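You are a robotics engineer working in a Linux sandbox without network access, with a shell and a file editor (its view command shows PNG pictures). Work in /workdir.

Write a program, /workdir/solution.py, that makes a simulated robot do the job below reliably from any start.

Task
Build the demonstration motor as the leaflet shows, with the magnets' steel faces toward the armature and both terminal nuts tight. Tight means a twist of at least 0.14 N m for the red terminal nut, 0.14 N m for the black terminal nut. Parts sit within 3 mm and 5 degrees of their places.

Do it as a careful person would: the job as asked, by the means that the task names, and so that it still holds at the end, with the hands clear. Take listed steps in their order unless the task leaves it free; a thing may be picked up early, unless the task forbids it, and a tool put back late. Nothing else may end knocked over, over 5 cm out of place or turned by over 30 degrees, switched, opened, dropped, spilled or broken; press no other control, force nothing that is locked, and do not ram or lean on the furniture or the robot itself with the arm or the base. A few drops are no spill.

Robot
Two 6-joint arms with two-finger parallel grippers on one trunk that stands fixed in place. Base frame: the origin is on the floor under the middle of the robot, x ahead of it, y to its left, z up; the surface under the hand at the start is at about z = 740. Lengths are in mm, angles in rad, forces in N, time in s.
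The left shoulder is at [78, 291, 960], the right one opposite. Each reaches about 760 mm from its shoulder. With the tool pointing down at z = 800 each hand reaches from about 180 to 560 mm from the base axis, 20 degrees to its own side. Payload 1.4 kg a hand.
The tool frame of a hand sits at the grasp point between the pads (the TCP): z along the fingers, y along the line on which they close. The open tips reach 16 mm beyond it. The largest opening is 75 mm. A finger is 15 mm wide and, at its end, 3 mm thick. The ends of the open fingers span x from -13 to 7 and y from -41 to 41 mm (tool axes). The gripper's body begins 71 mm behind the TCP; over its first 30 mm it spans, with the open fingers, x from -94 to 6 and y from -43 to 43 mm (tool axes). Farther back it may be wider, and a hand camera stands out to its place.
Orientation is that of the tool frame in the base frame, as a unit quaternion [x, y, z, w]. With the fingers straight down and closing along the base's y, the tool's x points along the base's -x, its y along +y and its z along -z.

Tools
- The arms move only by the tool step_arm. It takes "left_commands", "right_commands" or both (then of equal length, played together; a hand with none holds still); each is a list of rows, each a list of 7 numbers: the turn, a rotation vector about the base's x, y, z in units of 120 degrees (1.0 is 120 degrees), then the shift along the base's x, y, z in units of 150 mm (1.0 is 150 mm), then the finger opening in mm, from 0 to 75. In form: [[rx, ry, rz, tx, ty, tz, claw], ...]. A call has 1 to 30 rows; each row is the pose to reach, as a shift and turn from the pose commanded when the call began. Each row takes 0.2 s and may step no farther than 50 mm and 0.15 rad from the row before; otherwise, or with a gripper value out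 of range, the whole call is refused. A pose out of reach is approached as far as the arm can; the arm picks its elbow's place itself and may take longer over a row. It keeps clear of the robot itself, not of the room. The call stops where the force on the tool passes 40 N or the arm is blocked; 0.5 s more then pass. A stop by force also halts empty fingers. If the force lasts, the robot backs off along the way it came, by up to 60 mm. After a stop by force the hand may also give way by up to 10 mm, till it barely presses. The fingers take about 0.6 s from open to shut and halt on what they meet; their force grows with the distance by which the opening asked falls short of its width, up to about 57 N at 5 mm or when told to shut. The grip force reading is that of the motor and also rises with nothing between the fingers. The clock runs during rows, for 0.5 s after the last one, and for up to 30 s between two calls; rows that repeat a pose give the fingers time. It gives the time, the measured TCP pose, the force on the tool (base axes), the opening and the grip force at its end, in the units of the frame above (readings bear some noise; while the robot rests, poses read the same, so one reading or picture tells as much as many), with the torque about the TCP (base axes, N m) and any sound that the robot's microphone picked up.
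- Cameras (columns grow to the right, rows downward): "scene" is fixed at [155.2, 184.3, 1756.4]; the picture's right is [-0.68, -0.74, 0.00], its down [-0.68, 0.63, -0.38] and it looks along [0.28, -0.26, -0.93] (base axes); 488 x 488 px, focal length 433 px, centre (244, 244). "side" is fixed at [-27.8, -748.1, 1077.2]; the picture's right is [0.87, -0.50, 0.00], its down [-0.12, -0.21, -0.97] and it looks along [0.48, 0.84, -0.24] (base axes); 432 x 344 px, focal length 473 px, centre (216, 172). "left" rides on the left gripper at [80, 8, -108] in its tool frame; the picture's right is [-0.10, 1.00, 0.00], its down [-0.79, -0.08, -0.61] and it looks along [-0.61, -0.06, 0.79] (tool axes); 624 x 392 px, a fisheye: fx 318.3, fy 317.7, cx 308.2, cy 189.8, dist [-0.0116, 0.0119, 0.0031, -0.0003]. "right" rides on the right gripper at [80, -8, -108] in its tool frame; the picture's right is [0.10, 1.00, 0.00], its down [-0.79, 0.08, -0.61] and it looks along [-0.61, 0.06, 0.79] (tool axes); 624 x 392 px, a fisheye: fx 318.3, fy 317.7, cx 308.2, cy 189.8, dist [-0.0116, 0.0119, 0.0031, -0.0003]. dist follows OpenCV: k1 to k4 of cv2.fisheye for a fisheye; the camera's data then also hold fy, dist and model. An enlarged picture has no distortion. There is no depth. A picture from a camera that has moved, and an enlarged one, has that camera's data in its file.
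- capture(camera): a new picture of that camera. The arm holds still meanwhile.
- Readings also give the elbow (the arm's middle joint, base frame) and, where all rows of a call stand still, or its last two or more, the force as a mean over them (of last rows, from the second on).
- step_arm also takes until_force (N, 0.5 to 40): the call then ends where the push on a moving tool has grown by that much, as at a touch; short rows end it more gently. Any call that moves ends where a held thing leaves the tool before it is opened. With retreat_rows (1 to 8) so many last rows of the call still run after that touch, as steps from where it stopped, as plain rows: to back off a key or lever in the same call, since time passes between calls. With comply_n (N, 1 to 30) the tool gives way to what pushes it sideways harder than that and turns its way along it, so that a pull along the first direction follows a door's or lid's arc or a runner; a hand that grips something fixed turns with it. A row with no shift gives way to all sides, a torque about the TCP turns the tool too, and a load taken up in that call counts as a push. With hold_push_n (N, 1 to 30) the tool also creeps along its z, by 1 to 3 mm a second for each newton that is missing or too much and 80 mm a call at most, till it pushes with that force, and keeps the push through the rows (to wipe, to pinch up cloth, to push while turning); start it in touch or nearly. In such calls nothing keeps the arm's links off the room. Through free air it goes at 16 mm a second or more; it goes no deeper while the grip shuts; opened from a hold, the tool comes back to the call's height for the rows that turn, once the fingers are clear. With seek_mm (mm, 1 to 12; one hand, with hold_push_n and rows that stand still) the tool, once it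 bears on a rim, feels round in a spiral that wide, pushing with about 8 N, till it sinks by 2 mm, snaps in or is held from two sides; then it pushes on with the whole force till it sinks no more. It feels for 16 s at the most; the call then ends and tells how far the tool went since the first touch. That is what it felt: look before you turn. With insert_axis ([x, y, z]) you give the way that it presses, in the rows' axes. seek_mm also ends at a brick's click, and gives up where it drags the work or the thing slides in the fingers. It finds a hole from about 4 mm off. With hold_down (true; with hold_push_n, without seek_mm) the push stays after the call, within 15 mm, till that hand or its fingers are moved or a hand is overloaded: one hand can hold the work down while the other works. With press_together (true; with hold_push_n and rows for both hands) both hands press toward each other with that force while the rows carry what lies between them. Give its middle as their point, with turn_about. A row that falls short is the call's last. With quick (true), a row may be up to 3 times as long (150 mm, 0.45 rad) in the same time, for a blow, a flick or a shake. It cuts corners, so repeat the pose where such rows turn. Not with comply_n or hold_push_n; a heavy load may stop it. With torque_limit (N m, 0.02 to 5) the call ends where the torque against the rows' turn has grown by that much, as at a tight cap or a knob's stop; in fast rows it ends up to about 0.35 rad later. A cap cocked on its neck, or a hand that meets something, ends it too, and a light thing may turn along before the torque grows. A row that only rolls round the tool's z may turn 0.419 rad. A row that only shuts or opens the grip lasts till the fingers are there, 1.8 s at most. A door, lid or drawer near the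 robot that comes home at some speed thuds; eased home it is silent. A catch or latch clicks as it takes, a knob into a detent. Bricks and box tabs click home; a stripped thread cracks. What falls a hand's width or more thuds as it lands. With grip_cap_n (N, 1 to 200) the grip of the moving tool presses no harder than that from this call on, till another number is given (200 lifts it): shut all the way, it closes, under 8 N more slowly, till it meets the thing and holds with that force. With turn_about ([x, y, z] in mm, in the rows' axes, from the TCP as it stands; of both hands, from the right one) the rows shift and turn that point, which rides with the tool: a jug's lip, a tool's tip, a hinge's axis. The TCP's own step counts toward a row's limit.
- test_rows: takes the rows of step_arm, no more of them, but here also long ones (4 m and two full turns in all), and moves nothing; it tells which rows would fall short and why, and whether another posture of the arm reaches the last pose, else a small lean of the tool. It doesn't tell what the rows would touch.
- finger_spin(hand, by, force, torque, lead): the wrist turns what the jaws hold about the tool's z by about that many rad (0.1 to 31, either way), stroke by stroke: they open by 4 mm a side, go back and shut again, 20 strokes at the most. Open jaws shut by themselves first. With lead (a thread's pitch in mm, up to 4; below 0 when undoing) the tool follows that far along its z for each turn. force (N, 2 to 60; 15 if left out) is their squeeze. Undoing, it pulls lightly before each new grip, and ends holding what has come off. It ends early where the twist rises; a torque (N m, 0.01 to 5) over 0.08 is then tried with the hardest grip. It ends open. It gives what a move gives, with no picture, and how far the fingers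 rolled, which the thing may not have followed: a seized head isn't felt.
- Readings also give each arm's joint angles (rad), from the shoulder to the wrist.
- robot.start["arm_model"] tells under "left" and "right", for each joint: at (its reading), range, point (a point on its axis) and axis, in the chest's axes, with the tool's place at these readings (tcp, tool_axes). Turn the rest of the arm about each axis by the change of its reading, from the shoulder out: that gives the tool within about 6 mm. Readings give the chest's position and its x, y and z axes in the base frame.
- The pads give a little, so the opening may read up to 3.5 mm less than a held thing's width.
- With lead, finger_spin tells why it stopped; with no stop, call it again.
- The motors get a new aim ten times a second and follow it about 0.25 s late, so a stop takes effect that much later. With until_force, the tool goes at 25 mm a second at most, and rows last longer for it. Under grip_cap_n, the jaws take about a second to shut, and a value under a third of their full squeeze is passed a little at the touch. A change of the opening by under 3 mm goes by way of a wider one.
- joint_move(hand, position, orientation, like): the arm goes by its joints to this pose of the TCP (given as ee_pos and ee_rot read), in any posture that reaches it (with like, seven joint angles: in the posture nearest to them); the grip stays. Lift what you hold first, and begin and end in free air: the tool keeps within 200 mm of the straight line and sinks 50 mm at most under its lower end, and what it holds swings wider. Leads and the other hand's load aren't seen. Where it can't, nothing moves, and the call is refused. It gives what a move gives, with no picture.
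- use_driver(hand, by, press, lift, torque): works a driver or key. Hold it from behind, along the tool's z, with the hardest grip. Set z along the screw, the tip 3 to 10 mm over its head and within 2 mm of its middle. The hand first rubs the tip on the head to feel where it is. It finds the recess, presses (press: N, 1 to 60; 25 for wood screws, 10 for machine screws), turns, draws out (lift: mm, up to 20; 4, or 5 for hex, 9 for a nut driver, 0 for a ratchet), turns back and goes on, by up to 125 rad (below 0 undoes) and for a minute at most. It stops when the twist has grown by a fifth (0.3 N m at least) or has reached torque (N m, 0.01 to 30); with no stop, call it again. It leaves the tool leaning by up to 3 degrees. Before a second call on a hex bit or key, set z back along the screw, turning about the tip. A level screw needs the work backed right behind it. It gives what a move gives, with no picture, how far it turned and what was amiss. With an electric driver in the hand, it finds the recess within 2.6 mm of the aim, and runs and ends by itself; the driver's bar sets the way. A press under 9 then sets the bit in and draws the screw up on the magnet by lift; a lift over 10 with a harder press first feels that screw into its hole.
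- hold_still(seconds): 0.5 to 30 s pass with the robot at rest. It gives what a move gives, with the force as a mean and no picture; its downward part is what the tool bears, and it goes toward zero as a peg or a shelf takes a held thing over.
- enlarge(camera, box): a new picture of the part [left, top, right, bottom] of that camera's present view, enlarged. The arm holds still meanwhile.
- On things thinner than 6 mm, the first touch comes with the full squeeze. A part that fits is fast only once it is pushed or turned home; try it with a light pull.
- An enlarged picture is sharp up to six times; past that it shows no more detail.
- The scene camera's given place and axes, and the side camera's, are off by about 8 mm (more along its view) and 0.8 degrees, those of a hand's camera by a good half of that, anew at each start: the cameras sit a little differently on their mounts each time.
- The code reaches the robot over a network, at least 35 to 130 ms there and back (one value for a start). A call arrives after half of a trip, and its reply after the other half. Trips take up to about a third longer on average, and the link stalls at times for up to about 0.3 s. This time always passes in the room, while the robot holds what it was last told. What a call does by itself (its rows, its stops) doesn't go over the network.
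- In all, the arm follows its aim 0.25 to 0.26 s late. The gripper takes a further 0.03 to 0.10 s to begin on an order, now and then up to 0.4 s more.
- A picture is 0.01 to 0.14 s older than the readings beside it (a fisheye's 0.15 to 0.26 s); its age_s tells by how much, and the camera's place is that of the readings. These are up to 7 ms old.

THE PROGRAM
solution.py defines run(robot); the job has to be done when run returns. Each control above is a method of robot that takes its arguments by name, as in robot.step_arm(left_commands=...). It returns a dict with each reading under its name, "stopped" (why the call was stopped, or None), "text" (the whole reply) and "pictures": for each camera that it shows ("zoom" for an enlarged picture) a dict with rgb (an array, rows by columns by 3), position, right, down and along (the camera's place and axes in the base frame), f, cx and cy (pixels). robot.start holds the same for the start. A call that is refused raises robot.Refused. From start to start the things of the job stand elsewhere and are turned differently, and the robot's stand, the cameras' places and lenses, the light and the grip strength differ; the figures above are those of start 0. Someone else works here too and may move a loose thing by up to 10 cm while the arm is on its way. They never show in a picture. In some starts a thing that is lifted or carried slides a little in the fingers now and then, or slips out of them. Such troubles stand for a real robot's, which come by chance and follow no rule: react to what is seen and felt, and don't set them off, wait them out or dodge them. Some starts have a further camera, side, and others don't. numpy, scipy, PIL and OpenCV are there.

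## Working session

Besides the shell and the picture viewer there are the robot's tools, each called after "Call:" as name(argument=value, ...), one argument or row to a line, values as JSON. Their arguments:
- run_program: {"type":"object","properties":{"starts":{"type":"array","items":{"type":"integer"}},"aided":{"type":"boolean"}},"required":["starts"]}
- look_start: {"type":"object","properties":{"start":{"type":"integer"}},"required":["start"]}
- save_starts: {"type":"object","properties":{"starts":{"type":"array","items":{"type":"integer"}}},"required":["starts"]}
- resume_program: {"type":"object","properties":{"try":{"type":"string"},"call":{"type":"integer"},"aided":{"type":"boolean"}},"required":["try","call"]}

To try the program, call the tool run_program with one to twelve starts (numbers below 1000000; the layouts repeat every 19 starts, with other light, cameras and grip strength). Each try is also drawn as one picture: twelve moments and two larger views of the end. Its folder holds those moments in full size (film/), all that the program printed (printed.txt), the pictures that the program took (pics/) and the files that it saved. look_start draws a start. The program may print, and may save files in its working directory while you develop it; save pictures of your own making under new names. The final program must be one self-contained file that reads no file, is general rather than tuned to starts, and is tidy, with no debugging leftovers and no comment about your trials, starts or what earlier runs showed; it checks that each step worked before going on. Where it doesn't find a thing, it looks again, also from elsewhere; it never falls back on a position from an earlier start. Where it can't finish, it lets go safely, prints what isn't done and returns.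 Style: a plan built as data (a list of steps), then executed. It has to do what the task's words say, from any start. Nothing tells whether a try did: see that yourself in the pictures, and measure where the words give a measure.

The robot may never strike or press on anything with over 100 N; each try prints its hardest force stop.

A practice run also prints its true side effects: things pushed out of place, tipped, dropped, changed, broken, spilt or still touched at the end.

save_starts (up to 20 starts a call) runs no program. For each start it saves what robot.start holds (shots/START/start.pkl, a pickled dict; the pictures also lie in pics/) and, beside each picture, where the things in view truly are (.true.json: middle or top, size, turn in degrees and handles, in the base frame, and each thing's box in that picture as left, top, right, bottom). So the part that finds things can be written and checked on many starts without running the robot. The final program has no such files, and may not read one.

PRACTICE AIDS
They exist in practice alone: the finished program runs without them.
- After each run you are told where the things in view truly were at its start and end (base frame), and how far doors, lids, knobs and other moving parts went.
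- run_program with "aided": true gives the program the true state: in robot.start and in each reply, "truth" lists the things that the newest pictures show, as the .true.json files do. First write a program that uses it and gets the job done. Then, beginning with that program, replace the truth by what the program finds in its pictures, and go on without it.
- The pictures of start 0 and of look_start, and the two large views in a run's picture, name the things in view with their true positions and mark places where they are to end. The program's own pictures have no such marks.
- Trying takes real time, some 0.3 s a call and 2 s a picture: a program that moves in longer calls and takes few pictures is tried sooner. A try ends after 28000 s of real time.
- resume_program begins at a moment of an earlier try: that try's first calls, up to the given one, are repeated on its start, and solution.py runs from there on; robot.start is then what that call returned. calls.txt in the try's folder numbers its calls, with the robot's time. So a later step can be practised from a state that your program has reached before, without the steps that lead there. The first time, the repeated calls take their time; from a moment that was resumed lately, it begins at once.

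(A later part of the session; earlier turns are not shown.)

```bash
cd /workdir; cat src/h_work.py
```

```text
# ----------------------------------------------------------------------------
# The work
# ----------------------------------------------------------------------------

CALIBRATION_VIEWS = ((0.0, 0.25, 0.0), (-1.3, 0.1, 0.3), (1.3, 0.1, -0.3), (0.3, -0.15, 0.0))
SWEEP_POINTS = [np.array([x, y, TABLE]) for x in (340, 580) for y in (-420, -150, 150, 420)]
OFFERS = 12
THREAD = 5.0
TIGHT = 0.24


class Seat:
    """A part's place in the base's frame; it goes in by depth, into a hole or else over a stud.

    Leaning (degrees toward x and y), it finds the opening with its lowest corner from some mm off."""

    def __init__(self, kind, place, depth, leans, stud=None):
        self.kind, self.place, self.depth, self.stud = kind, place, depth, stud
        self.leans = np.radians([(x, y, 0) for x, y in leans])
        self.mouth = np.r_[place[:2, 3] if stud is None else stud, place[2, 3] + depth]

    def short_of(self, lean):
        """The offset at which a leaning part is set on the rim, to be drawn back from there against the wall."""
        return -2.3 * np.sign(lean.round(3)) if self.stud is None else 1.5 * unit(lean)

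    def offered(self, lean, shift):
        """What takes the part from its place to the seat's mouth, leaning and shifted."""
        return pose(self.mouth + shift, turn(np.cross(UP, lean))) @ pose(self.depth * UP - self.mouth)

    def holds(self, T):
        """Whether a part with pose T in the base's frame is home; a nut may be anywhere on its thread."""
        for twin in self.kind.twins:
            D = inv(self.place) @ T @ twin
            shift = apply(D, self.kind.shape.middle) - self.kind.shape.middle
            if self.kind in NUTS:
                shift[2] -= np.clip(shift[2], -THREAD, 0)
            tipped_by = np.arccos(np.clip(D[0, 0] if self.kind is ARMATURE else D[2, 2], -1, 1))
            turned_by = 0.0 if self.kind in NUTS else abs(yaw_of(D))
            if np.linalg.norm(shift) < 2.3 and max(tipped_by, turned_by) < np.radians(4.5):
                return True
        return False


class Job:
    def __init__(self, robot):
        self.bench = Bench(robot)
        self.hands, self.load = self.bench.hands, None
        self.calibrated, self.tight = [], []

    def employ(self, hand=None):
        """Parks the hands, all but this one."""
        for other in self.hands:
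            if other is not hand:
                other.park(self.bench.relief())
        return hand

    # Looking

    def look_round(self, seat=None):
        """Finds the base and all parts with the scene camera, and with the hands' cameras what that misses."""
        bench = self.bench
        self.employ()
        picture, allowed = bench.survey(seat)

        def seen(point):
            uv = picture.pixel(point + np.c_[np.vstack([ring(60, 12), ring(120, 24)]), np.zeros(36)])
            return (picture.at(allowed, uv) & picture.shows(uv)).mean() + 0.3 * (point[1] > 300)

        for point in sorted(SWEEP_POINTS, key=seen):
            if bench.base is not None and not (bench.wanted() and self.calibrated):
                break
            hand = self.employ(self.hands[int(point[1] < 0)])
            if self.face(hand, point, 380):
                view = hand.look(point + np.c_[ring(220, 8), np.zeros(8)])
                open_table = bench.open_table(view, hand)
                if bench.base is None:
                    bench.find_base(view, open_table)
                bench.find_parts(view, open_table, bench.wanted(), hand.body())
        if bench.base is None:
            raise Trouble('the base is not to be seen')
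        return picture

    def face(self, hand, point, distance, *attitude):
        """Brings a hand's camera before a point, high above all parts, if the arm can."""
        relief = Relief([], np.maximum(self.bench.ground, 75))
        T = hand.vantage(point, distance, relief, *attitude)
        if T is not None:
            hand.travel(T, relief, 75)
        return T is not None

    def calibrate(self):
        """Learns from views of the base how the arms and the cameras truly stand."""
        bench, estimate = self.bench, self.bench.estimate
        picture = self.look_round()
        base = estimate.standing(bench.base, spread((15, 15, 0.05), (0.02, 0.02, 3)))
        fit = judged(picture, BASE.shape, fit_edges(picture, BASE.shape, bench.base, spread((3, 3, 10), 1.0)), [])
        if fit.worth > SURE:
            estimate.learn(bench.scene, base, inv(picture.T) @ fit.T, fit.info)
        for hand in self.hands:
            for attitude in CALIBRATION_VIEWS * (hand not in self.calibrated):
                if self.face(self.employ(hand), bench.base[:3, 3], 265, *attitude):
                    base = self.learn_from_base(hand, base)
            self.calibrated.append(hand)
        bench.loose, bench.fixtures = [], []
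        self.look_round()

    def learn_from_base(self, hand, base):
        """Adds one view to the estimate, and gives the unknown that stands for the base's pose."""
        estimate, shape, rng = self.bench.estimate, BASE.shape, np.random.default_rng(0)
        eye, others, best = hand.arm.eye(hand.q), hand.body(), None
        picture = hand.look(apply(base(estimate)[0], shape.corners), 20)
        Z, cov = estimate.expect(eye, base)
        expected, wide = picture.T @ Z, 2 * cov + spread((2, 2, 0.3), (0.1, 0.1, 1))
        for k in range(16):
            start = expected @ nudge(np.linalg.cholesky(wide) @ rng.normal(size=6) * (k > 0))
            start = fit_edges(picture, shape, start, wide, others, expected).T
            fit = judged(picture, shape, fit_edges(picture, shape, start, spread(3, 1.5), others), others)
            best = fit if best is None or fit.worth > best.worth else best
            if best.worth > 0.6:
                break
        if best.worth < SURE:
            raise Trouble('the base is not where it was')
        miss = gap(expected, best.T)
        if miss @ np.linalg.solve(cov + best.cov, miss) > 30:
            base = estimate.standing(base(estimate)[0], spread((15, 15, 0.05), (0.02, 0.02, 8)))
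        estimate.learn(eye, base, inv(picture.T) @ best.T, best.info)
        self.bench.base = levelled(base(estimate)[0])
        return base

    def see_base(self, hand, place=np.eye(4), doubt=1.0):
        """The base's pose as this hand sees it round a place; what the hand holds is measured as well."""
        bench, load = self.bench, self.load
        points, hiding = bench.deck_near(place), []
        if load:
            points = np.vstack([points, apply(load.T, load.kind.shape.corners)])
        picture = hand.look(points, 5 * doubt ** 2)
        if load:
            load.refit(picture, bench.around(load.T))
            hiding = [(load.kind.shape, load.T, 1.5)]
        base = bench.sight_base(hand, picture, hiding, doubt)
        if base is None:
            raise Trouble('the base is not where it was')
        return base

    # Picking up and putting down

    def take(self, thing, choose):
        """Picks a thing up with the move that choose gives for where it lies, and returns that move."""
        bench, kind = self.bench, thing.kind
        for _ in range(10):
            move, expected = choose(), thing.T
            if move is None:
                raise Trouble(f'no grip reaches the {kind.name}')
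            hand, tool = self.employ(move.hand), thing.T @ move.grip
            try:
                if move.target is not None:
                    end = move.target @ move.grip
                    hand.way_to(lifted(end, HOVER), bench.relief(), gripper(0, move.width), [end])
                hand.travel(lifted(tool, HOVER), bench.relief(), move.width + PLAY_TO_TAKE, then=[tool])
            except OutOfReach:
                continue
            thing.T = bench.sight_part(hand, thing)
            if thing.T is None:
                bench.loose.remove(thing)
                bench.phantoms.append(Thing(kind, expected))
                raise Trouble(f'the {kind.name} is not where it was')
            change = gap(expected, thing.T)
            if np.linalg.norm(change[:3]) < 9 and np.linalg.norm(change[3:]) < 0.15:
                break
        else:
            raise Trouble(f'the {kind.name} is out of reach')
        hand.descend(thing.T @ move.grip, (22, 9, 0))
        hand.shut()
        if not move.width - 4 < hand.opening < move.width + 2.5:
            hand.failures.append(tool)
            raise Trouble(f'the fingers did not close on the {kind.name} as they should')
        slack = gap(thing.T @ move.grip, hand.tool) * (1, 0, 1, 0, 1, 0)
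        self.load = Load(hand, kind, move.grip @ nudge(slack))
        bench.loose.remove(thing)
        hand.slide(lifted(hand.tool, 20), lifted(hand.tool, 35), step=10)
        return move

    def let_go(self, play):
        hand, self.load = self.load.hand, None
        hand.release(play)
        hand.slide(lifted(hand.tool, HOVER), step=12)

    def put_down(self, target=None, keep_free=()):
        """Stands the held part on the table: at the target, or else at the easiest open place."""
        bench, load = self.bench, self.load
        hand, kind, relief = load.hand, load.kind, Relief(self.bench.items() + list(keep_free), self.bench.ground)
        if target is None:
            load.refit(hand.look(apply(load.T, kind.shape.corners), 25), [])
            places = resting_places(kind, relief, kind.rests, np.radians(np.arange(0, 360, 20)))
            tools, widths = places @ load.grip, np.full(len(places), load.width)
            cost = reach_cost(hand, tools) + crowding_cost(relief, tools, widths, PLAY_TO_LEAVE)
            target = places[(cost + 3 * (places[:, 2, 2] < 0.9) + np.abs(places[:, 1, 3]) / 300).argmin()]
        hand.travel(lifted(target @ load.grip, 22), bench.relief(), load=load.points(), then=[target @ load.grip])
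        load.refit(hand.look(apply(load.T, kind.shape.corners), 25), [])
        hand.descend(target @ load.grip, (14, 6, -1.5))
        self.let_go(PLAY_TO_TAKE)
        bench.loose.append(Thing(kind, target))

    def place_base(self, seats):
        """Slides the base to where the arms reach all its seats, after clearing the way."""
        bench = self.bench
        for _ in range(6):
            drag = best_drag(bench, seats)
            if drag is None:
                return
            move, blocking = drag
            if blocking:
                thing = blocking[0]
                self.take(thing, lambda: easiest_move(self.hands, thing.kind, thing.T, bench.relief(thing)))
                self.put_down(keep_free=[(BASE.shape, T) for T in drag_path(bench.base, move.target, 8)])
            else:
                self.slide_base(move)

    def slide_base(self, move):
        bench, hand = self.bench, self.employ(move.hand)
        tool = bench.base @ move.grip
        hand.travel(lifted(tool, HOVER), bench.relief(), move.width + PLAY_TO_PINCH, then=[tool, move.target @ move.grip])
        base = self.see_base(hand, move.grip, 1.5)
        hand.descend(base @ move.grip, (22, 10, 0))
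        hand.shut()
        if abs(hand.opening - move.width) > 3.5:
            hand.failures.append(tool)
            raise Trouble('the fingers did not close on the base as they should')
        grip = inv(levelled(base)) @ hand.tool
        hand.slide(*(lifted(drag_path(base, move.target)[1:], 1.0) @ grip), step=9)
        bench.base = levelled(hand.tool @ inv(grip))
        hand.release(PLAY_TO_PINCH)
        hand.slide(lifted(hand.tool, HOVER), step=12)
        self.see_base(hand, move.grip, 1.5)

    # Seating a part

    def fit(self, seat):
        """Brings a part of the right kind to its seat, by way of the table if it has to be gripped anew."""
        bench, kind = self.bench, seat.kind
        for _ in range(7):
            if seat in bench.seated:
                return
            things = [thing for thing in bench.loose if thing.kind is kind]
            if not things:
                raise Trouble(f'no {kind.name} is to be seen')
            goal = bench.base @ seat.place
            for thing in things:
                if np.linalg.norm((thing.T - goal)[:2, 3]) < 8:
                    bench.loose.remove(thing)
                    self.confirm(seat, self.stand_over(seat), inv(bench.base) @ thing.T)
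            if seat not in bench.seated:
                self.bring(seat)
        if seat not in bench.seated:
            raise Trouble(f'the {kind.name} does not stay in its seat')

    def bring(self, seat):
        bench = self.bench

        def way(thing):
            return next_move(self.hands, thing.kind, thing.T, bench.base @ seat.place, bench.relief(thing))

        things = [thing for thing in bench.loose if thing.kind is seat.kind]
        thing = min(things, key=lambda thing: getattr(way(thing), 'cost', NEVER)) if things[1:] else things[0]
        place = inv(bench.base)
        move = self.take(thing, lambda: way(thing))
        if move.final:
            place = place @ move.target
            self.insert(seat, place)
            self.let_go(PLAY_TO_LEAVE)
            self.confirm(seat, move.hand, place)
        else:
            self.put_down(move.target)

    def stand_over(self, seat):
        point = (self.bench.base @ seat.place)[:3, 3]
        hand = self.employ(min(self.hands, key=lambda hand: np.linalg.norm(hand.chain.foot - point)))
        self.face(hand, point, 230)
        return hand

    def confirm(self, seat, hand, place):
        """Looks whether the part is home; if it is not, it counts as loose."""
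        bench = self.bench
        T = bench.sight_seat(hand, seat, place)
        if T is None:
            raise Trouble(f'the {seat.kind.name} is not in its seat')
        if seat.holds(T):
            bench.seated[seat] = seat.place
        else:
            bench.loose.append(Thing(seat.kind, bench.base @ T))

    def insert(self, seat, place):
        """Lowers the held part into its seat, which it fits with less than a millimetre to spare."""
        bench, load, hand = self.bench, self.load, self.load.hand
        relief = bench.relief()

        def tool(lean, height):
            return bench.base @ seat.offered(lean, 3 * unit(lean) + height * UP) @ place @ load.grip

        def cost(lean, height, play):
            T = tool(lean, height)[None]
            return (reach_cost(hand, T) + crowding_cost(relief, T, np.array([load.width]), play))[0]

        leans = [lean for lean in seat.leans if cost(lean, 0, 0) < NEVER] or [np.zeros(3)]
        leans.sort(key=lambda lean: round(cost(lean, 0, 0) / 1.5))
        points = np.vstack([gripper(0, load.width), load.points()])
        clear = max(25.0, 12 - relief.clearance(apply(tool(leans[0], 0), points), 9))
        hand.travel(tool(leans[0], clear), relief, load=load.points(), then=[tool(np.zeros(3), -seat.depth)])
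        self.see_base(hand, place)
        if cost(np.zeros(3), 1.5 - seat.depth, PLAY_TO_LEAVE) >= NEVER:
            raise Trouble(f'the {seat.kind.name} has slid too far in the fingers')
        hand.slide(tool(leans[0], clear), tool(leans[0], 18), step=10)
        for k in range(OFFERS):
            if self.offer(seat, place, leans[k % len(leans)]):
                return
            hand.slide(lifted(hand.tool, 14), step=6)
        hand.failures.append(tool(np.zeros(3), 0))
        raise Trouble(f'the {seat.kind.name} does not go into its seat')

    def offer(self, seat, place, lean):
        """Sets the held part on its seat's rim, feels for the opening and presses it home; tells whether it went in."""
        load, hand, base = self.load, self.load.hand, self.bench.base
        short, upright = seat.short_of(lean), np.zeros(3)

        def tool(lean, shift):
            return base @ seat.offered(lean, shift) @ place @ load.grip

        def sunk():
            return seat.depth - (apply(inv(base) @ load.T @ inv(place), seat.mouth) - seat.mouth)[2]

        def feel(path):
            hand.bend([hand.arm.angles(tool(*step)) + lag for step in path])

        hand.descend(tool(lean, short), (13, 5.5), step=3)
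        base, lag = self.see_base(hand, place, 0.7), hand.lag()
        path = [(lean, short + h * UP) for h in np.linspace(4, -5, 8)]
        if lean.any():
            drawn = -short - 3.5 * unit(short)
            path += [(lean, short + s * (drawn - short) - 5 * UP) for s in np.arange(1, 9) / 8]
            path += [(lean * (1 - s), drawn - (5 + 3 * s) * UP) for s in np.arange(1, 9) / 8]
            path += [(upright, drawn * (1 - s) - 8 * UP) for s in np.arange(1, 5) / 4]
        feel(path)
        if sunk() < 2.2:
            feel([(upright, np.array([4 * s * np.cos(17 * s), 4 * s * np.sin(17 * s), -4 - 3 * s]))
                  for s in np.arange(1, 25) / 24])
        if sunk() > 2.2:
            hand.follow([tool(upright, -h * UP) for h in np.linspace(sunk() + 2, seat.depth + 9, 12)])
            if sunk() < seat.depth - 1.2:
                hand.follow([tool(upright, np.r_[xy, -seat.depth - 14]) for xy in (*ring(3, 8), *ring(3, 8), (0, 0), (0, 0))])
        return sunk() > max(2.2, seat.depth - 3.2)

    # Tightening a nut

    def tighten(self, seat):
        """Runs a nut down its stud stroke by stroke, then twists it tight with the hardest grip."""
        bench = self.bench
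        self.fit(seat)
        costs = arc_costs(self.hands, bench.base[None], seat, bench.relief(seat), bench.base)[:, 0]
        if costs.min() >= NEVER:
            raise Trouble(f'there is no room to turn the {seat.kind.name}')
        h, n, k = np.unravel_index(costs.argmin(), costs.shape)
        hand, arc = self.employ(self.hands[h]), ARC_STEP * ARC_LENGTHS[n]
        first = flat(0, 0, arc, 0) @ pose(rot=(bench.base @ spin_poses(seat)[k])[:3, :3])
        centre, trim = (bench.base @ spin_poses(seat)[k])[:3, 3], np.zeros(3)
        wide = seat.kind.widths[0] + PLAY_TO_SPIN

        def tool(angle, height=0.0):
            return pose(centre + trim + height * UP) @ flat(0, 0, -angle, 0) @ first

        def regrip(angle, force, look):
            nonlocal centre, trim
            back = np.linspace(angle, 0, int(angle / 0.14) + 2)
            hand.play([hand.aim] * 2 + [hand.motor(tool(a)) for a in (*back, 0)], [wide] * (len(back) + 3))
            if look:
                centre = self.see_nut(hand, seat)
            trim += np.clip(0.7 * (centre - hand.tool[:3, 3]), -4, 4)
            hand.play([hand.motor(tool(0))] * 7, [wide] * 2 + [0.0] * 5, grip_cap_n=force)
            if abs(hand.opening - seat.kind.widths[0]) > 3:
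                raise Trouble(f'the fingers did not close on the {seat.kind.name} as they should')

        hand.travel(tool(0, HOVER), bench.relief(), wide, then=[tool(a) for a in (0, arc / 2, arc)])
        self.see_base(hand, seat.place)
        centre = self.see_nut(hand, seat)
        trim = hand.descend(tool(0), (22, 9, 0))
        angle, turned = 0.0, 0.0
        for stroke in range(int(75 / arc)):
            regrip(angle, 20, stroke % 3 == 0)
            free = hand.follow([tool(a) for a in np.linspace(0, arc, int(arc / 0.14) + 2)[1:]], torque_limit=0.1)
            angle = float(np.clip(-yaw_of(hand.tool @ inv(first)), 0, arc))
            turned += angle
            if not free or turned > 55:
                regrip(angle, 200, True)
                angle, twist = self.twist(hand, tool, arc)
                if twist >= TIGHT:
                    break
        else:
            raise Trouble(f'the {seat.kind.name} does not get tight')
        hand.release(PLAY_TO_SPIN)
        hand.slide(lifted(hand.tool, HOVER), step=12)
        self.see_base(hand, seat.place, 2.0)
        self.see_nut(hand, seat)
        if bench.seated[seat][2, 3] > seat.place[2, 3] - THREAD + 2.2:
            raise Trouble(f'the {seat.kind.name} is not down on its brush holder')
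        self.tight.append(seat)

    def twist(self, hand, tool, arc):
        """Turns on in small steps, pressing the base down, till the twist is enough; gives the angle and the twist."""
        twists = [0.0, 0.0]
        for angle in np.arange(0.06, arc, 0.06):
            hand.follow([tool(angle - 0.03, -10), tool(angle, -10), tool(angle, -10)])
            twists.append(hand.moment[2])
            if np.mean(twists[-3:]) >= TIGHT:
                break
        return angle, np.mean(twists[-3:])

    def see_nut(self, hand, seat):
        """Follows a nut on its stud, and gives the point where the fingers are to turn it."""
        bench, shape = self.bench, seat.kind.shape
        place = bench.seated[seat]
        T = bench.base @ place
        picture = hand.look(np.vstack([apply(T, shape.corners), bench.deck_near(place)]), 0)
        base = bench.sight_base(hand, picture)
        T = T if base is None else base @ place
        others = hand.body() + bench.around(T, seat)
        fit = fit_edges(picture, shape, T, level_spread(T, 2.5, 1.8, 0.3, 0.1), others)
        if judged(picture, shape, fit, others).worth < 0.3:
            del bench.seated[seat]
            raise Trouble(f'the {seat.kind.name} is not on its stud')
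        sunk = np.clip((fit.T - T)[2, 3] + (place - seat.place)[2, 3], -THREAD, 0)
        bench.seated[seat] = lifted(seat.place, sunk)
        return np.r_[fit.T[:2, 3], T[2, 3] + (spin_poses(seat)[0] - place)[2, 3]]

    # Getting out of trouble

    def clear_hands(self):
        """Puts down what is held, and takes both hands out of the way."""
        for hand in self.hands:
            if self.load and self.load.hand is hand and self.load.is_held():
                hand.rise(35)
                self.put_down()
            elif not hand.parked:
                self.load = None if self.load and self.load.hand is hand else self.load
                hand.release(10)
                hand.rise(max(0.0, TABLE + 120 - hand.tool[2, 3]) + 5)
        self.employ()
```

```bash
cd /workdir; cat src/e_hand.py src/g_bench.py
```

```text
# ----------------------------------------------------------------------------
# One arm with its gripper and camera
# ----------------------------------------------------------------------------

class Trouble(Exception):
    """Something did not go as planned, and the step has to look again."""


class OutOfReach(Trouble):
    """The arm cannot go where it was meant to."""


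PARKING = ((126, 32, -25), (150, 38, -20), (170, 40, -15), (200, 50, -10), (240, 60, 0))


class Hand:
    def __init__(self, robot, name, estimate):
        self.robot, self.name = robot, name
        self.side = 1 if name == 'left' else -1
        self.chain = Chain(robot.start['arm_model'][name], np.array(robot.start['chest position']))
        self.read(robot.start)
        self.aim, self.claw, self.parked, self.failures = self.reading, 75.0, False, []
        mount = inv(self.reading) @ Picture(robot.start['pictures'][name]).told
        self.arm = TrueArm(estimate, self.chain, mount)

    def read(self, reply):
        def get(what):
            return np.array(reply[f'{self.name}_{what}'], float)
        self.reading = pose(get('ee_pos'), Rotation.from_quat(get('ee_rot')).as_matrix())
        self.q = self.chain.inverse(self.reading)[0]
        self.opening, self.moment = float(get('opening')), get('moment')
        return reply

    @property
    def tool(self):
        """Where the tool truly is."""
        return self.arm.tool(self.q)

    @property
    def camera(self):
        return self.tool @ self.arm.est.value[self.arm.mount]

    def body(self):
        """The gripper's shapes where they hide things from a camera."""
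        tool = self.tool
        return [(PALM, tool, 2.0)] + [(finger, tool @ pose((0, side * self.opening / 2, 0)), 1.3)
                                      for side, finger in FINGERS.items()]

    def outlines(self):
        """Sets of points whose hulls hold the gripper and the links."""
        chain, frames = self.chain, self.chain.frames(self.q)
        joints = [apply(frames[j], chain.points[j]) for j in range(1, 5)]
        ball = 60.0 * np.vstack([np.eye(3), -np.eye(3), unit(np.mgrid[-1:2:2, -1:2:2, -1:2:2].reshape(3, -1).T)])
        links = [np.vstack([a + ball, b + ball]) for a, b in zip(joints, joints[1:])]
        return links + [(apply(self.tool, gripper(0, 75))[:, None] + 0.3 * ball).reshape(-1, 3)]

    def rows(self, path, claws):
        rows, last = [], np.zeros(3)
        for P, claw in zip(path, claws):
            twist = turn_of(P[:3, :3] @ self.aim[:3, :3].T)
            last = min(twist, twist - 2 * np.pi * unit(twist), key=lambda v: np.linalg.norm(v - last))
            rows.append([float(v) for v in (*last / np.radians(120), *(P[:3, 3] - self.aim[:3, 3]) / 150, min(claw, 75))])
        return {f'{self.name}_commands': rows}

    def play(self, path, claws=None, **options):
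        """Sends motor poses as rows, and tells whether they ran to their end without meeting a torque limit.

        self.aim follows the pose that the robot was last told."""
        steps, last = [], self.aim
        for P, claw in zip(path, [self.claw] * len(path) if claws is None else claws):
            step = gap(last, P)
            count = int(max(np.linalg.norm(step[:3]) / 48, np.linalg.norm(step[3:]) / 0.147)) + 1
            steps += [(last @ nudge(step * (k + 1) / count), claw) for k in range(count)]
            last = P
        self.parked = False
        for first in range(0, len(steps), 30):
            reply = self.read(self.robot.step_arm(**self.rows(*zip(*steps[first:first + 30])), **options))
            self.aim, self.claw = steps[first:first + 30][-1]
            if reply['stopped']:
                self.aim = self.reading
                if 'torque grew' in reply['stopped']:
                    return False
                raise Trouble(reply['stopped'])
        return True

    def motor(self, T):
        return self.chain.forward(self.arm.angles(T))

    def follow(self, path, **options):
        """Goes through these true poses, one to a row."""
        return self.play([self.motor(T) for T in path], **options)

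    def paced(self, path, step=38.0):
        """Rows from the present aim along a dense path of motor poses, with gentle ends."""
        path = [self.aim] + list(path)
        steps = np.array([gap(A, B) for A, B in zip(path, path[1:])])
        cost = np.maximum(np.linalg.norm(steps[:, :3], axis=1) / step, np.linalg.norm(steps[:, 3:], axis=1) / 0.125)
        along = np.r_[0, np.cumsum(cost + 1e-9)]
        count = int(np.ceil(along[-1])) + 1
        pace = np.minimum(1.0, 0.5 * np.minimum(np.arange(1, count + 1), np.arange(count, 0, -1)))
        rows = []
        for s in np.cumsum(pace) / pace.sum() * along[-1]:
            k = min(np.searchsorted(along, s) - 1, len(steps) - 1)
            rows.append(path[k] @ nudge(steps[k] * (s - along[k]) / (along[k + 1] - along[k])))
        return rows

    def slide(self, *path, step=25.0):
        """Goes straight from one true pose to the next."""
        rows = self.paced([self.motor(T) for T in path], step)
        self.play(rows + rows[-1:])

    def descend(self, T, heights, step=4.0):
        """Comes down to T by way of these heights above it, making up at each for how the arm trails."""
        trim = np.zeros(3)
        for height in heights:
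            self.slide(pose(trim) @ lifted(T, height), step=step)
            trim += np.clip(lifted(T, height)[:3, 3] - self.tool[:3, 3], -8, 8)
        return trim

    def bend(self, angles, **options):
        """Goes through these motor angles, one set to a row."""
        return self.play([self.chain.forward(q) for q in angles], **options)

    def lag(self):
        return self.chain.inverse(self.aim)[0] - self.q

    def raised(self, q, height):
        """Motor angles with the tool higher: straight up as far as the arm reaches, then from the shoulder."""
        if height <= 0:
            return q
        steps = np.linspace(0, height, 12)
        poses = np.repeat(self.chain.forward(q)[None], len(steps), 0)
        poses[:, 2, 3] += steps
        angles, room = self.chain.inverse(poses)
        k = int(np.cumprod(room[1:] > min(0.06, room[0]) - 1e-3).sum())
        q = angles[k] if k else q.copy()
        q[1] -= (height - steps[k]) / abs(self.chain.jacobian(q)[2, 1])
        return q

    def rise(self, height, step=12.0):
        q = self.chain.inverse(self.aim)[0]
        self.play(self.paced([self.chain.forward(self.raised(q, h)) for h in np.linspace(0, height, 6)[1:]], step))

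    def route(self, q0, q1, points, relief, margin=14, headroom=18):
        """Motor angles from q0 to q1 that lift these points of the tool over what stands on the table."""
        line = [q0 + s * (q1 - q0) for s in np.linspace(0, 1, 31)]
        lift, path = np.zeros(len(line)), line
        for _ in range(3):
            tools = np.array([self.arm.tool(q) for q in path])
            need = ndimage.maximum_filter1d(lift + headroom - relief.clearance(apply(tools, points), margin), 3)
            need = np.minimum(np.maximum.accumulate(need), np.maximum.accumulate(need[::-1])[::-1])
            if (need < lift + 2).all():
                break
            lift = np.clip(np.maximum(lift, need), 0, 160)
            path = [self.raised(q, h) for q, h in zip(line, lift)]
        up = [self.raised(q0, h) for h in np.linspace(0, lift[0], 6)[1:-1]]
        down = [self.raised(q1, h) for h in np.linspace(lift[-1], 0, 6)[1:]]
        return up + path + down

    def way_to(self, T, relief, points, then=()):
        """Rows to the true pose T over whatever is in the way, if the arm can follow them and go on to the poses then."""
        path = self.route(self.chain.inverse(self.aim)[0], self.arm.angles(T), points, relief)
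        rows = self.paced([self.chain.forward(q) for q in path])
        tested = [rows[int(k)] for k in np.linspace(0, len(rows) - 1, min(len(rows), 30 - len(then)))]
        tested += [self.motor(P) for P in then]
        if 'every row is in reach' not in self.robot.test_rows(**self.rows(tested, [self.claw] * len(tested)))['text']:
            self.failures.append(T)
            raise OutOfReach(f'the {self.name} arm does not reach there')
        return rows

    def travel(self, T, relief, claw=None, load=np.zeros((0, 3)), then=()):
        claw = self.claw if claw is None else claw
        rows = self.way_to(T, relief, np.vstack([gripper(0, min(75, max(claw, self.opening))), load]), then)
        rows += rows[-1:] * 2
        self.play(rows, [self.claw if k < 3 < len(rows) - 4 else claw for k in range(len(rows))])
        if np.linalg.norm(gap(self.aim, self.reading)[:3]) > 28:
            self.aim = self.reading
            self.failures.append(T)
            raise OutOfReach(f'the {self.name} arm fell short')

    def park(self, relief):
        """Tucks the hand in beside its shoulder, out of the way of the other arm and of the scene camera."""
        for x, y, z in PARKING:
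            with suppress(OutOfReach):
                if not self.parked:
                    self.travel(pose(self.chain.foot + [x, self.side * y, z], tool_rot(self.side * 1.55)), relief)
                    self.parked = True

    def shut(self, force=200):
        self.play([self.aim] * 4, [0.0] * 4, grip_cap_n=force)

    def release(self, play):
        """Takes the strain off the arm, and opens the fingers by so much."""
        claw = min(75.0, self.opening + play)
        self.play([self.reading] * 6, [self.claw] * 3 + [claw] * 3)

    def vantage(self, point, distance, relief, yaw=0.0, lean=0.25, roll=0.0):
        """A pose within reach and clear of things, from which the hand's camera faces a point."""
        ahead = unit((point - self.chain.foot) * [1, 1, 0])
        rot = tool_rot(np.arctan2(ahead[1], ahead[0]) + yaw, lean, roll)
        place = point - rot @ (distance * unit([-0.45, 0, 1]) + self.arm.est.value[self.arm.mount][:3, 3])
        shifts = [(back, up) for back in range(-60, 260, 10) for up in range(-40, 100, 10)]
        poses = np.array([pose(place - back * ahead + up * UP, rot) for back, up in shifts])
        good = (self.arm.room(poses)[1] > 0.08) & (relief.clearance(apply(poses, gripper(0, 75)), 30) > 15)
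        return poses[np.where(good, np.linalg.norm(shifts, axis=1), np.inf).argmin()] if good.any() else None

    def look(self, points, border=12):
        """An enlarged picture of these points from the hand's camera."""
        rays = apply(inv(self.camera), points)
        angle = np.arctan2(np.linalg.norm(rays[:, :2], axis=1), rays[:, 2])
        data = self.robot.start['pictures'][self.name]
        uv = unit(rays[:, :2]) * angle[:, None] * data['f'] + [data['cx'], data['cy']]
        picture = enlarged(self.robot, self.name, uv, border, 330)
        picture.T = self.camera
        return picture


def enlarged(robot, camera, uv, border, widest):
    """An enlarged picture of a square around these pixels of the camera."""
    size = np.array(np.shape(robot.start['pictures'][camera]['rgb'])[1::-1])
    low, high = np.clip(uv.min(0), 0, size), np.clip(uv.max(0), 0, size)
    width = int(np.clip((high - low).max() + 2 * border, size[0] / 6, widest))
    corner = np.clip((low + high - width) / 2, 0, size - width).astype(int)
    box = [int(v) for v in (*corner, *corner + width)]
    return Picture(robot.enlarge(camera=camera, box=box)['pictures']['zoom'])


def mosaic(robot, count=3):
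    """The scene camera's whole view, put together from enlarged pieces of equal exposure."""
    rows, columns = np.shape(robot.start['pictures']['scene']['rgb'])[:2]
    du, dv = (columns - 2) // count, (rows - 2) // count
    boxes = [[i * du, j * dv, (i + 1) * du + 2, (j + 1) * dv + 2] for j in range(count) for i in range(count)]
    pieces = [robot.enlarge(camera='scene', box=box)['pictures']['zoom'] for box in boxes]
    corners = np.rint([(pieces[0]['cy'] - p['cy'], pieces[0]['cx'] - p['cx']) for p in pieces]).astype(int)
    whole = np.zeros((*(corners[-1] + np.shape(pieces[-1]['rgb'])[:2]), 3), np.float32)
    for piece, (j, i) in zip(pieces, corners):
        rgb = np.asarray(piece['rgb'], np.float32) + 0.01
        patch = whole[j:j + rgb.shape[0], i:i + rgb.shape[1]]
        shared = patch > 0
        patch[:] = rgb * (patch[shared].sum() / rgb[shared].sum() if shared.any() else 1.0)
    return Picture(dict(pieces[0], rgb=whole))


class Load:
    """A part in a hand; grip is the tool's pose in the part's frame."""

    def __init__(self, hand, kind, grip):
        self.hand, self.kind, self.grip, self.width = hand, kind, grip, hand.opening
        self.cov = self.at_pads((1.2, 0.7, 0.8), 0.5)

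    @property
    def T(self):
        return self.hand.tool @ inv(self.grip)

    def at_pads(self, shift, twist_deg):
        """A covariance of the part's pose that is given in the tool's axes, about the middle of the pads."""
        return carried(spread(shift, twist_deg), pose((0, 0, -10)) @ inv(self.grip))

    def points(self):
        return apply(inv(self.grip), self.kind.shape.p[::5])

    def is_held(self):
        return self.hand.claw == 0 and self.hand.opening > max(3.0, 0.4 * self.width)

    def refit(self, picture, others):
        """Measures how the part sits between the fingers, where it may have slid."""
        if not self.is_held():
            raise Trouble(f'the {self.kind.name} has left the fingers')
        shape, others = self.kind.shape, self.hand.body() + others
        fit = fit_edges(picture, shape, self.T, self.cov, others)
        slid = fit_edges(picture, shape, self.T, self.at_pads((3.0, 0.7, 3.0), (0.5, 6.0, 0.5)), others)
        if slid.share > fit.share + 0.14:
            fit = fit_edges(picture, shape, slid.T, self.at_pads((1.2, 0.7, 1.2), (0.5, 3.0, 0.5)), others)
        if fit.share < 0.4:
            raise Trouble(f'the {self.kind.name} is not seen between the fingers')
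        self.grip = inv(fit.T) @ self.hand.tool
        self.cov = fit.cov + self.at_pads(0.15, 0.15)


# ----------------------------------------------------------------------------
# What is where on the table
# ----------------------------------------------------------------------------

SURE = 0.42
KIT = {ARMATURE: 1, POST: 2, RED_MAGNET: 1, BLUE_MAGNET: 1, HOLDER: 2, RED_NUT: 1, BLACK_NUT: 1}


class Thing:
    def __init__(self, kind, T):
        self.kind, self.T = kind, T


class Bench:
    """The base's pose, the loose parts, the seated parts (in the base's frame) and the fixtures."""

    def __init__(self, robot):
        self.robot, self.estimate = robot, Estimate()
        self.hands = [Hand(robot, name, self.estimate) for name in HANDS]
        self.scene = self.estimate.fixed_camera(Picture(robot.start['pictures']['scene']).told)
        self.ground = np.full(MAP_SIZE, 80, np.uint8)
        self.base, self.loose, self.seated, self.fixtures, self.phantoms = None, [], {}, [], []

    def mounted(self, base, but=None):
        return [(BASE.shape, base)] + [(seat.kind.shape, base @ T) for seat, T in self.seated.items() if seat is not but]

    def items(self, but=None):
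        """The shape and pose of everything but one loose thing, one seat's part or the base with all on it."""
        loose = [(thing.kind.shape, thing.T) for thing in self.loose if thing is not but]
        return self.fixtures + loose + ([] if self.base is None or but is BASE else self.mounted(self.base, but))

    def relief(self, but=None):
        return Relief(self.items(but), self.ground)

    def around(self, T, but=None):
        """The shapes near a pose, which may hide it from a camera."""
        return [(shape, P, 0.0 if shape is BASE.shape else 0.8) for shape, P in self.items(but)
                if np.linalg.norm((P - T)[:2, 3]) < shape.radius + 130]

    def floor(self, point):
        if self.base is not None and (np.abs(apply(inv(self.base), point)[:2]) < BASE_HALF).all():
            return TABLE + DECK
        return TABLE

    # The whole table, from the scene camera or from a raised hand

    def overview(self, picture):
        """Maps the table's bounds from a scene picture, and gives the pixels where parts may be."""
        picture.T = self.scene(self.estimate)[0]
        arms = filled(picture, [points for hand in self.hands for points in hand.outlines()])
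        allowed, self.ground = table_map(picture, arms)
        return allowed

    def open_table(self, picture, hand):
        """The pixels of a hand's picture where parts may be."""
        uv = np.moveaxis(np.mgrid[:picture.size[0], :picture.size[1]], 0, -1).reshape(-1, 2)
        free = Relief([], self.ground).under(picture.on_level(uv, TABLE + 10), 1) < TABLE + 85
        fingers = filled(picture, [apply(T, solid[2]) for shape, T, _ in hand.body() for solid in shape.solids], 5)
        return free.reshape(picture.size).T & ~fingers

    def find_base(self, picture, allowed):
        """Looks for the base where it was and all over the picture."""
        starts = [fit.T for fit in search(picture, allowed, BASE, [], lambda point: TABLE, 2)[:3]]
        fits = []
        for T in starts + ([] if self.base is None else [self.base]):
            parts = [(shape, P, 1.0) for shape, P in self.mounted(T)[1:]]
            fit = fit_edges(picture, BASE.shape, T, level_spread(T, 2.5, 0.4, 0.3, 2.0), parts)
            fits.append(judged(picture, BASE.shape, fit, parts))
        best = max(fits, key=lambda fit: fit.worth, default=None)
        self.base = levelled(best.T) if best and best.worth > SURE else None

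    def find_parts(self, picture, allowed, kinds, hiding=()):
        """Adds the parts that the picture shows and that are not yet accounted for."""
        for shape, T in self.items():
            allowed = allowed & ~explained(picture, shape, T)
        for kind in kinds:
            others = list(hiding) + [(shape, T, 0.0) for shape, T in self.items()]
            fits = search(picture, allowed, kind, others, self.floor, 3 + KIT.get(kind, 0))
            for fit in fits:
                fit.worth -= 0.2 * sum(thing.kind is kind and np.linalg.norm((thing.T - fit.T)[:2, 3]) < 15
                                       for thing in self.phantoms)
            for fit in sorted(fits, key=lambda fit: -fit.worth):
                if fit.worth < SURE or not self.missing(kind):
                    break
                if any(overlap(kind.shape, fit.T, shape, T) > 0.3 for shape, T in self.items()
                       if shape is not kind.fixture):
                    continue
                found = [(kind.shape, fit.T)]
                if kind is PLATE:
                    self.fixtures += found
                else:
                    self.loose.append(Thing(kind, fit.T))
                if is_perched(kind, fit.T):
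                    found.append(fixture_under(kind, fit.T))
                    self.fixtures = [(shape, T) for shape, T in self.fixtures
                                     if np.linalg.norm((T - fit.T)[:2, 3]) > 20] + found[1:]
                for shape, T in found:
                    allowed = allowed & ~explained(picture, shape, T)

    def missing(self, kind):
        known = [shape for shape, _ in self.items()].count(kind.shape)
        return max(0, KIT.get(kind, 1) - known)

    def wanted(self):
        return [kind for kind in KIT if self.missing(kind)]

    def find_astray(self, picture, seat):
        """Adds a part that stands in or on its seat without having been found to be home."""
        shape, T = seat.kind.shape, lifted(self.base @ seat.place, seat.depth / 2)
        others = self.around(T)
        fit = fit_edges(picture, shape, T, level_spread(T, 2.0, seat.depth / 2, 3.0, 3.0), others)
        if seat not in self.seated and judged(picture, shape, fit, others).worth > SURE:
            self.loose.append(Thing(seat.kind, fit.T))

    def find_again(self, picture, allowed, thing):
        """Keeps a thing that still lies where it did, or whose place the picture does not show."""
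        shape, others = thing.kind.shape, self.around(thing.T)
        uv = picture.pixel(apply(thing.T, shape.corners))
        fit = fit_edges(picture, shape, thing.T, level_spread(thing.T, 2.0, 0.6, 0.3, 3.0), others)
        if judged(picture, shape, fit, others).worth > SURE:
            self.loose.append(Thing(thing.kind, fit.T))
        elif (picture.at(allowed, uv) & picture.shows(uv)).mean() < 0.7:
            self.loose.append(thing)

    def survey(self, seat=None):
        """Finds everything anew with the scene camera; gives its picture, and the pixels of the open table."""
        picture = mosaic(self.robot)
        allowed = self.overview(picture)
        known, self.loose = self.loose, []
        self.fixtures = [item for item in self.fixtures if item[0] is not PLATE.shape]
        self.find_base(picture, allowed)
        for thing in known:
            self.find_again(picture, allowed, thing)
        if seat and self.base is not None and self.missing(seat.kind):
            self.find_astray(picture, seat)
        self.find_parts(picture, allowed, [PLATE] + self.wanted())
        return picture, allowed

    # Single things, close up

    def sight_base(self, hand, picture, hiding=(), doubt=1.0):
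        """The base's pose as this hand sees it, or None; the bench's own idea of it follows."""
        rng, best = np.random.default_rng(0), None
        cov = level_spread(self.base, 2.5 * doubt, 0.9, 0.25, 1.2 * doubt)
        start, others = self.base, hand.body() + list(hiding) + self.around(self.base, BASE)
        for _ in range(8):
            for width in (cov, 0.3 * cov):
                parts = others + [(shape, T, 1.2) for shape, T in self.mounted(start)[1:]]
                fit = fit_edges(picture, BASE.shape, start, width, parts)
                start = fit.T
            if best is None or judged(picture, BASE.shape, fit, parts).worth > best.worth:
                best = judged(picture, BASE.shape, fit, parts)
            if best.worth > 0.55:
                break
            start = self.base @ nudge(np.linalg.cholesky(cov) @ rng.normal(size=6) * [2.5, 2.5, 1, 1, 1, 2.5])
        if best.worth < 0.36:
            return None
        self.base = levelled(best.T)
        return best.T

    def sight_part(self, hand, thing):
        """A loose part's pose as this hand sees it from close by, or None."""
        kind, shape = thing.kind, thing.kind.shape
        picture = hand.look(apply(thing.T, shape.corners), 34)
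        others = hand.body() + self.around(thing.T, thing)
        middle = apply(thing.T, shape.middle)
        starts = [thing.T] + ([thing.T @ flat(0, 0, np.pi, 0)] if kind in MAGNETS else [])
        height, tip = (1.0, 0.5) if self.floor(middle) == TABLE else (3.0, 2.5)
        fits = [fit_edges(picture, shape, T, level_spread(T, 3.5, height, tip, 3.0), others) for T in starts]
        best = max((judged(picture, shape, fit, others) for fit in fits), key=lambda fit: fit.worth)
        if best.worth < 0.6:
            near = filled(picture, [middle + np.c_[ring(shape.radius + 25, 12), np.zeros(12)],
                                    apply(thing.T, shape.corners)], 20) & self.open_table(picture, hand)
            for other, T, _ in self.around(thing.T, thing):
                near &= ~explained(picture, other, T)
            for fit in search(picture, near, kind, others, self.floor, 2)[:2]:
                fit = fit_edges(picture, shape, fit.T, level_spread(fit.T, 2.0, height, tip, 2.0), others)
                if judged(picture, shape, fit, others).worth > best.worth + 0.08:
                    best = fit
        return best.T if best.worth > 0.36 else None

    def sight_seat(self, hand, seat, place):
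        """How a part that should be at this place of the base stands in the base's frame, or None."""
        shape = seat.kind.shape
        picture = hand.look(np.vstack([apply(self.base @ place, shape.corners), self.deck_near(place)]), 5)
        base = self.sight_base(hand, picture, [(shape, self.base @ place, 1.5)])
        if base is None:
            raise Trouble('the base is not where it was')
        T, others = base @ place, hand.body() + self.around(base @ place)
        fits = [fit_edges(picture, shape, lifted(T, up), level_spread(T, width, width, width, 2.0), others)
                for up, width in ((0.0, 1.0), (seat.depth / 2, 3.0))]
        home, astray = (judged(picture, shape, fit, others) for fit in fits)
        best = astray if astray.worth > home.worth + 0.04 else home
        return inv(base) @ best.T if best.worth > 0.3 else None

    def deck_near(self, place):
        return apply(self.base, np.c_[np.clip(place[:2, 3] + ring(65, 8), (-95, -70), BASE_HALF), np.full(8, DECK)])


def levelled(T):
    return flat(T[0, 3], T[1, 3], yaw_of(T))
```

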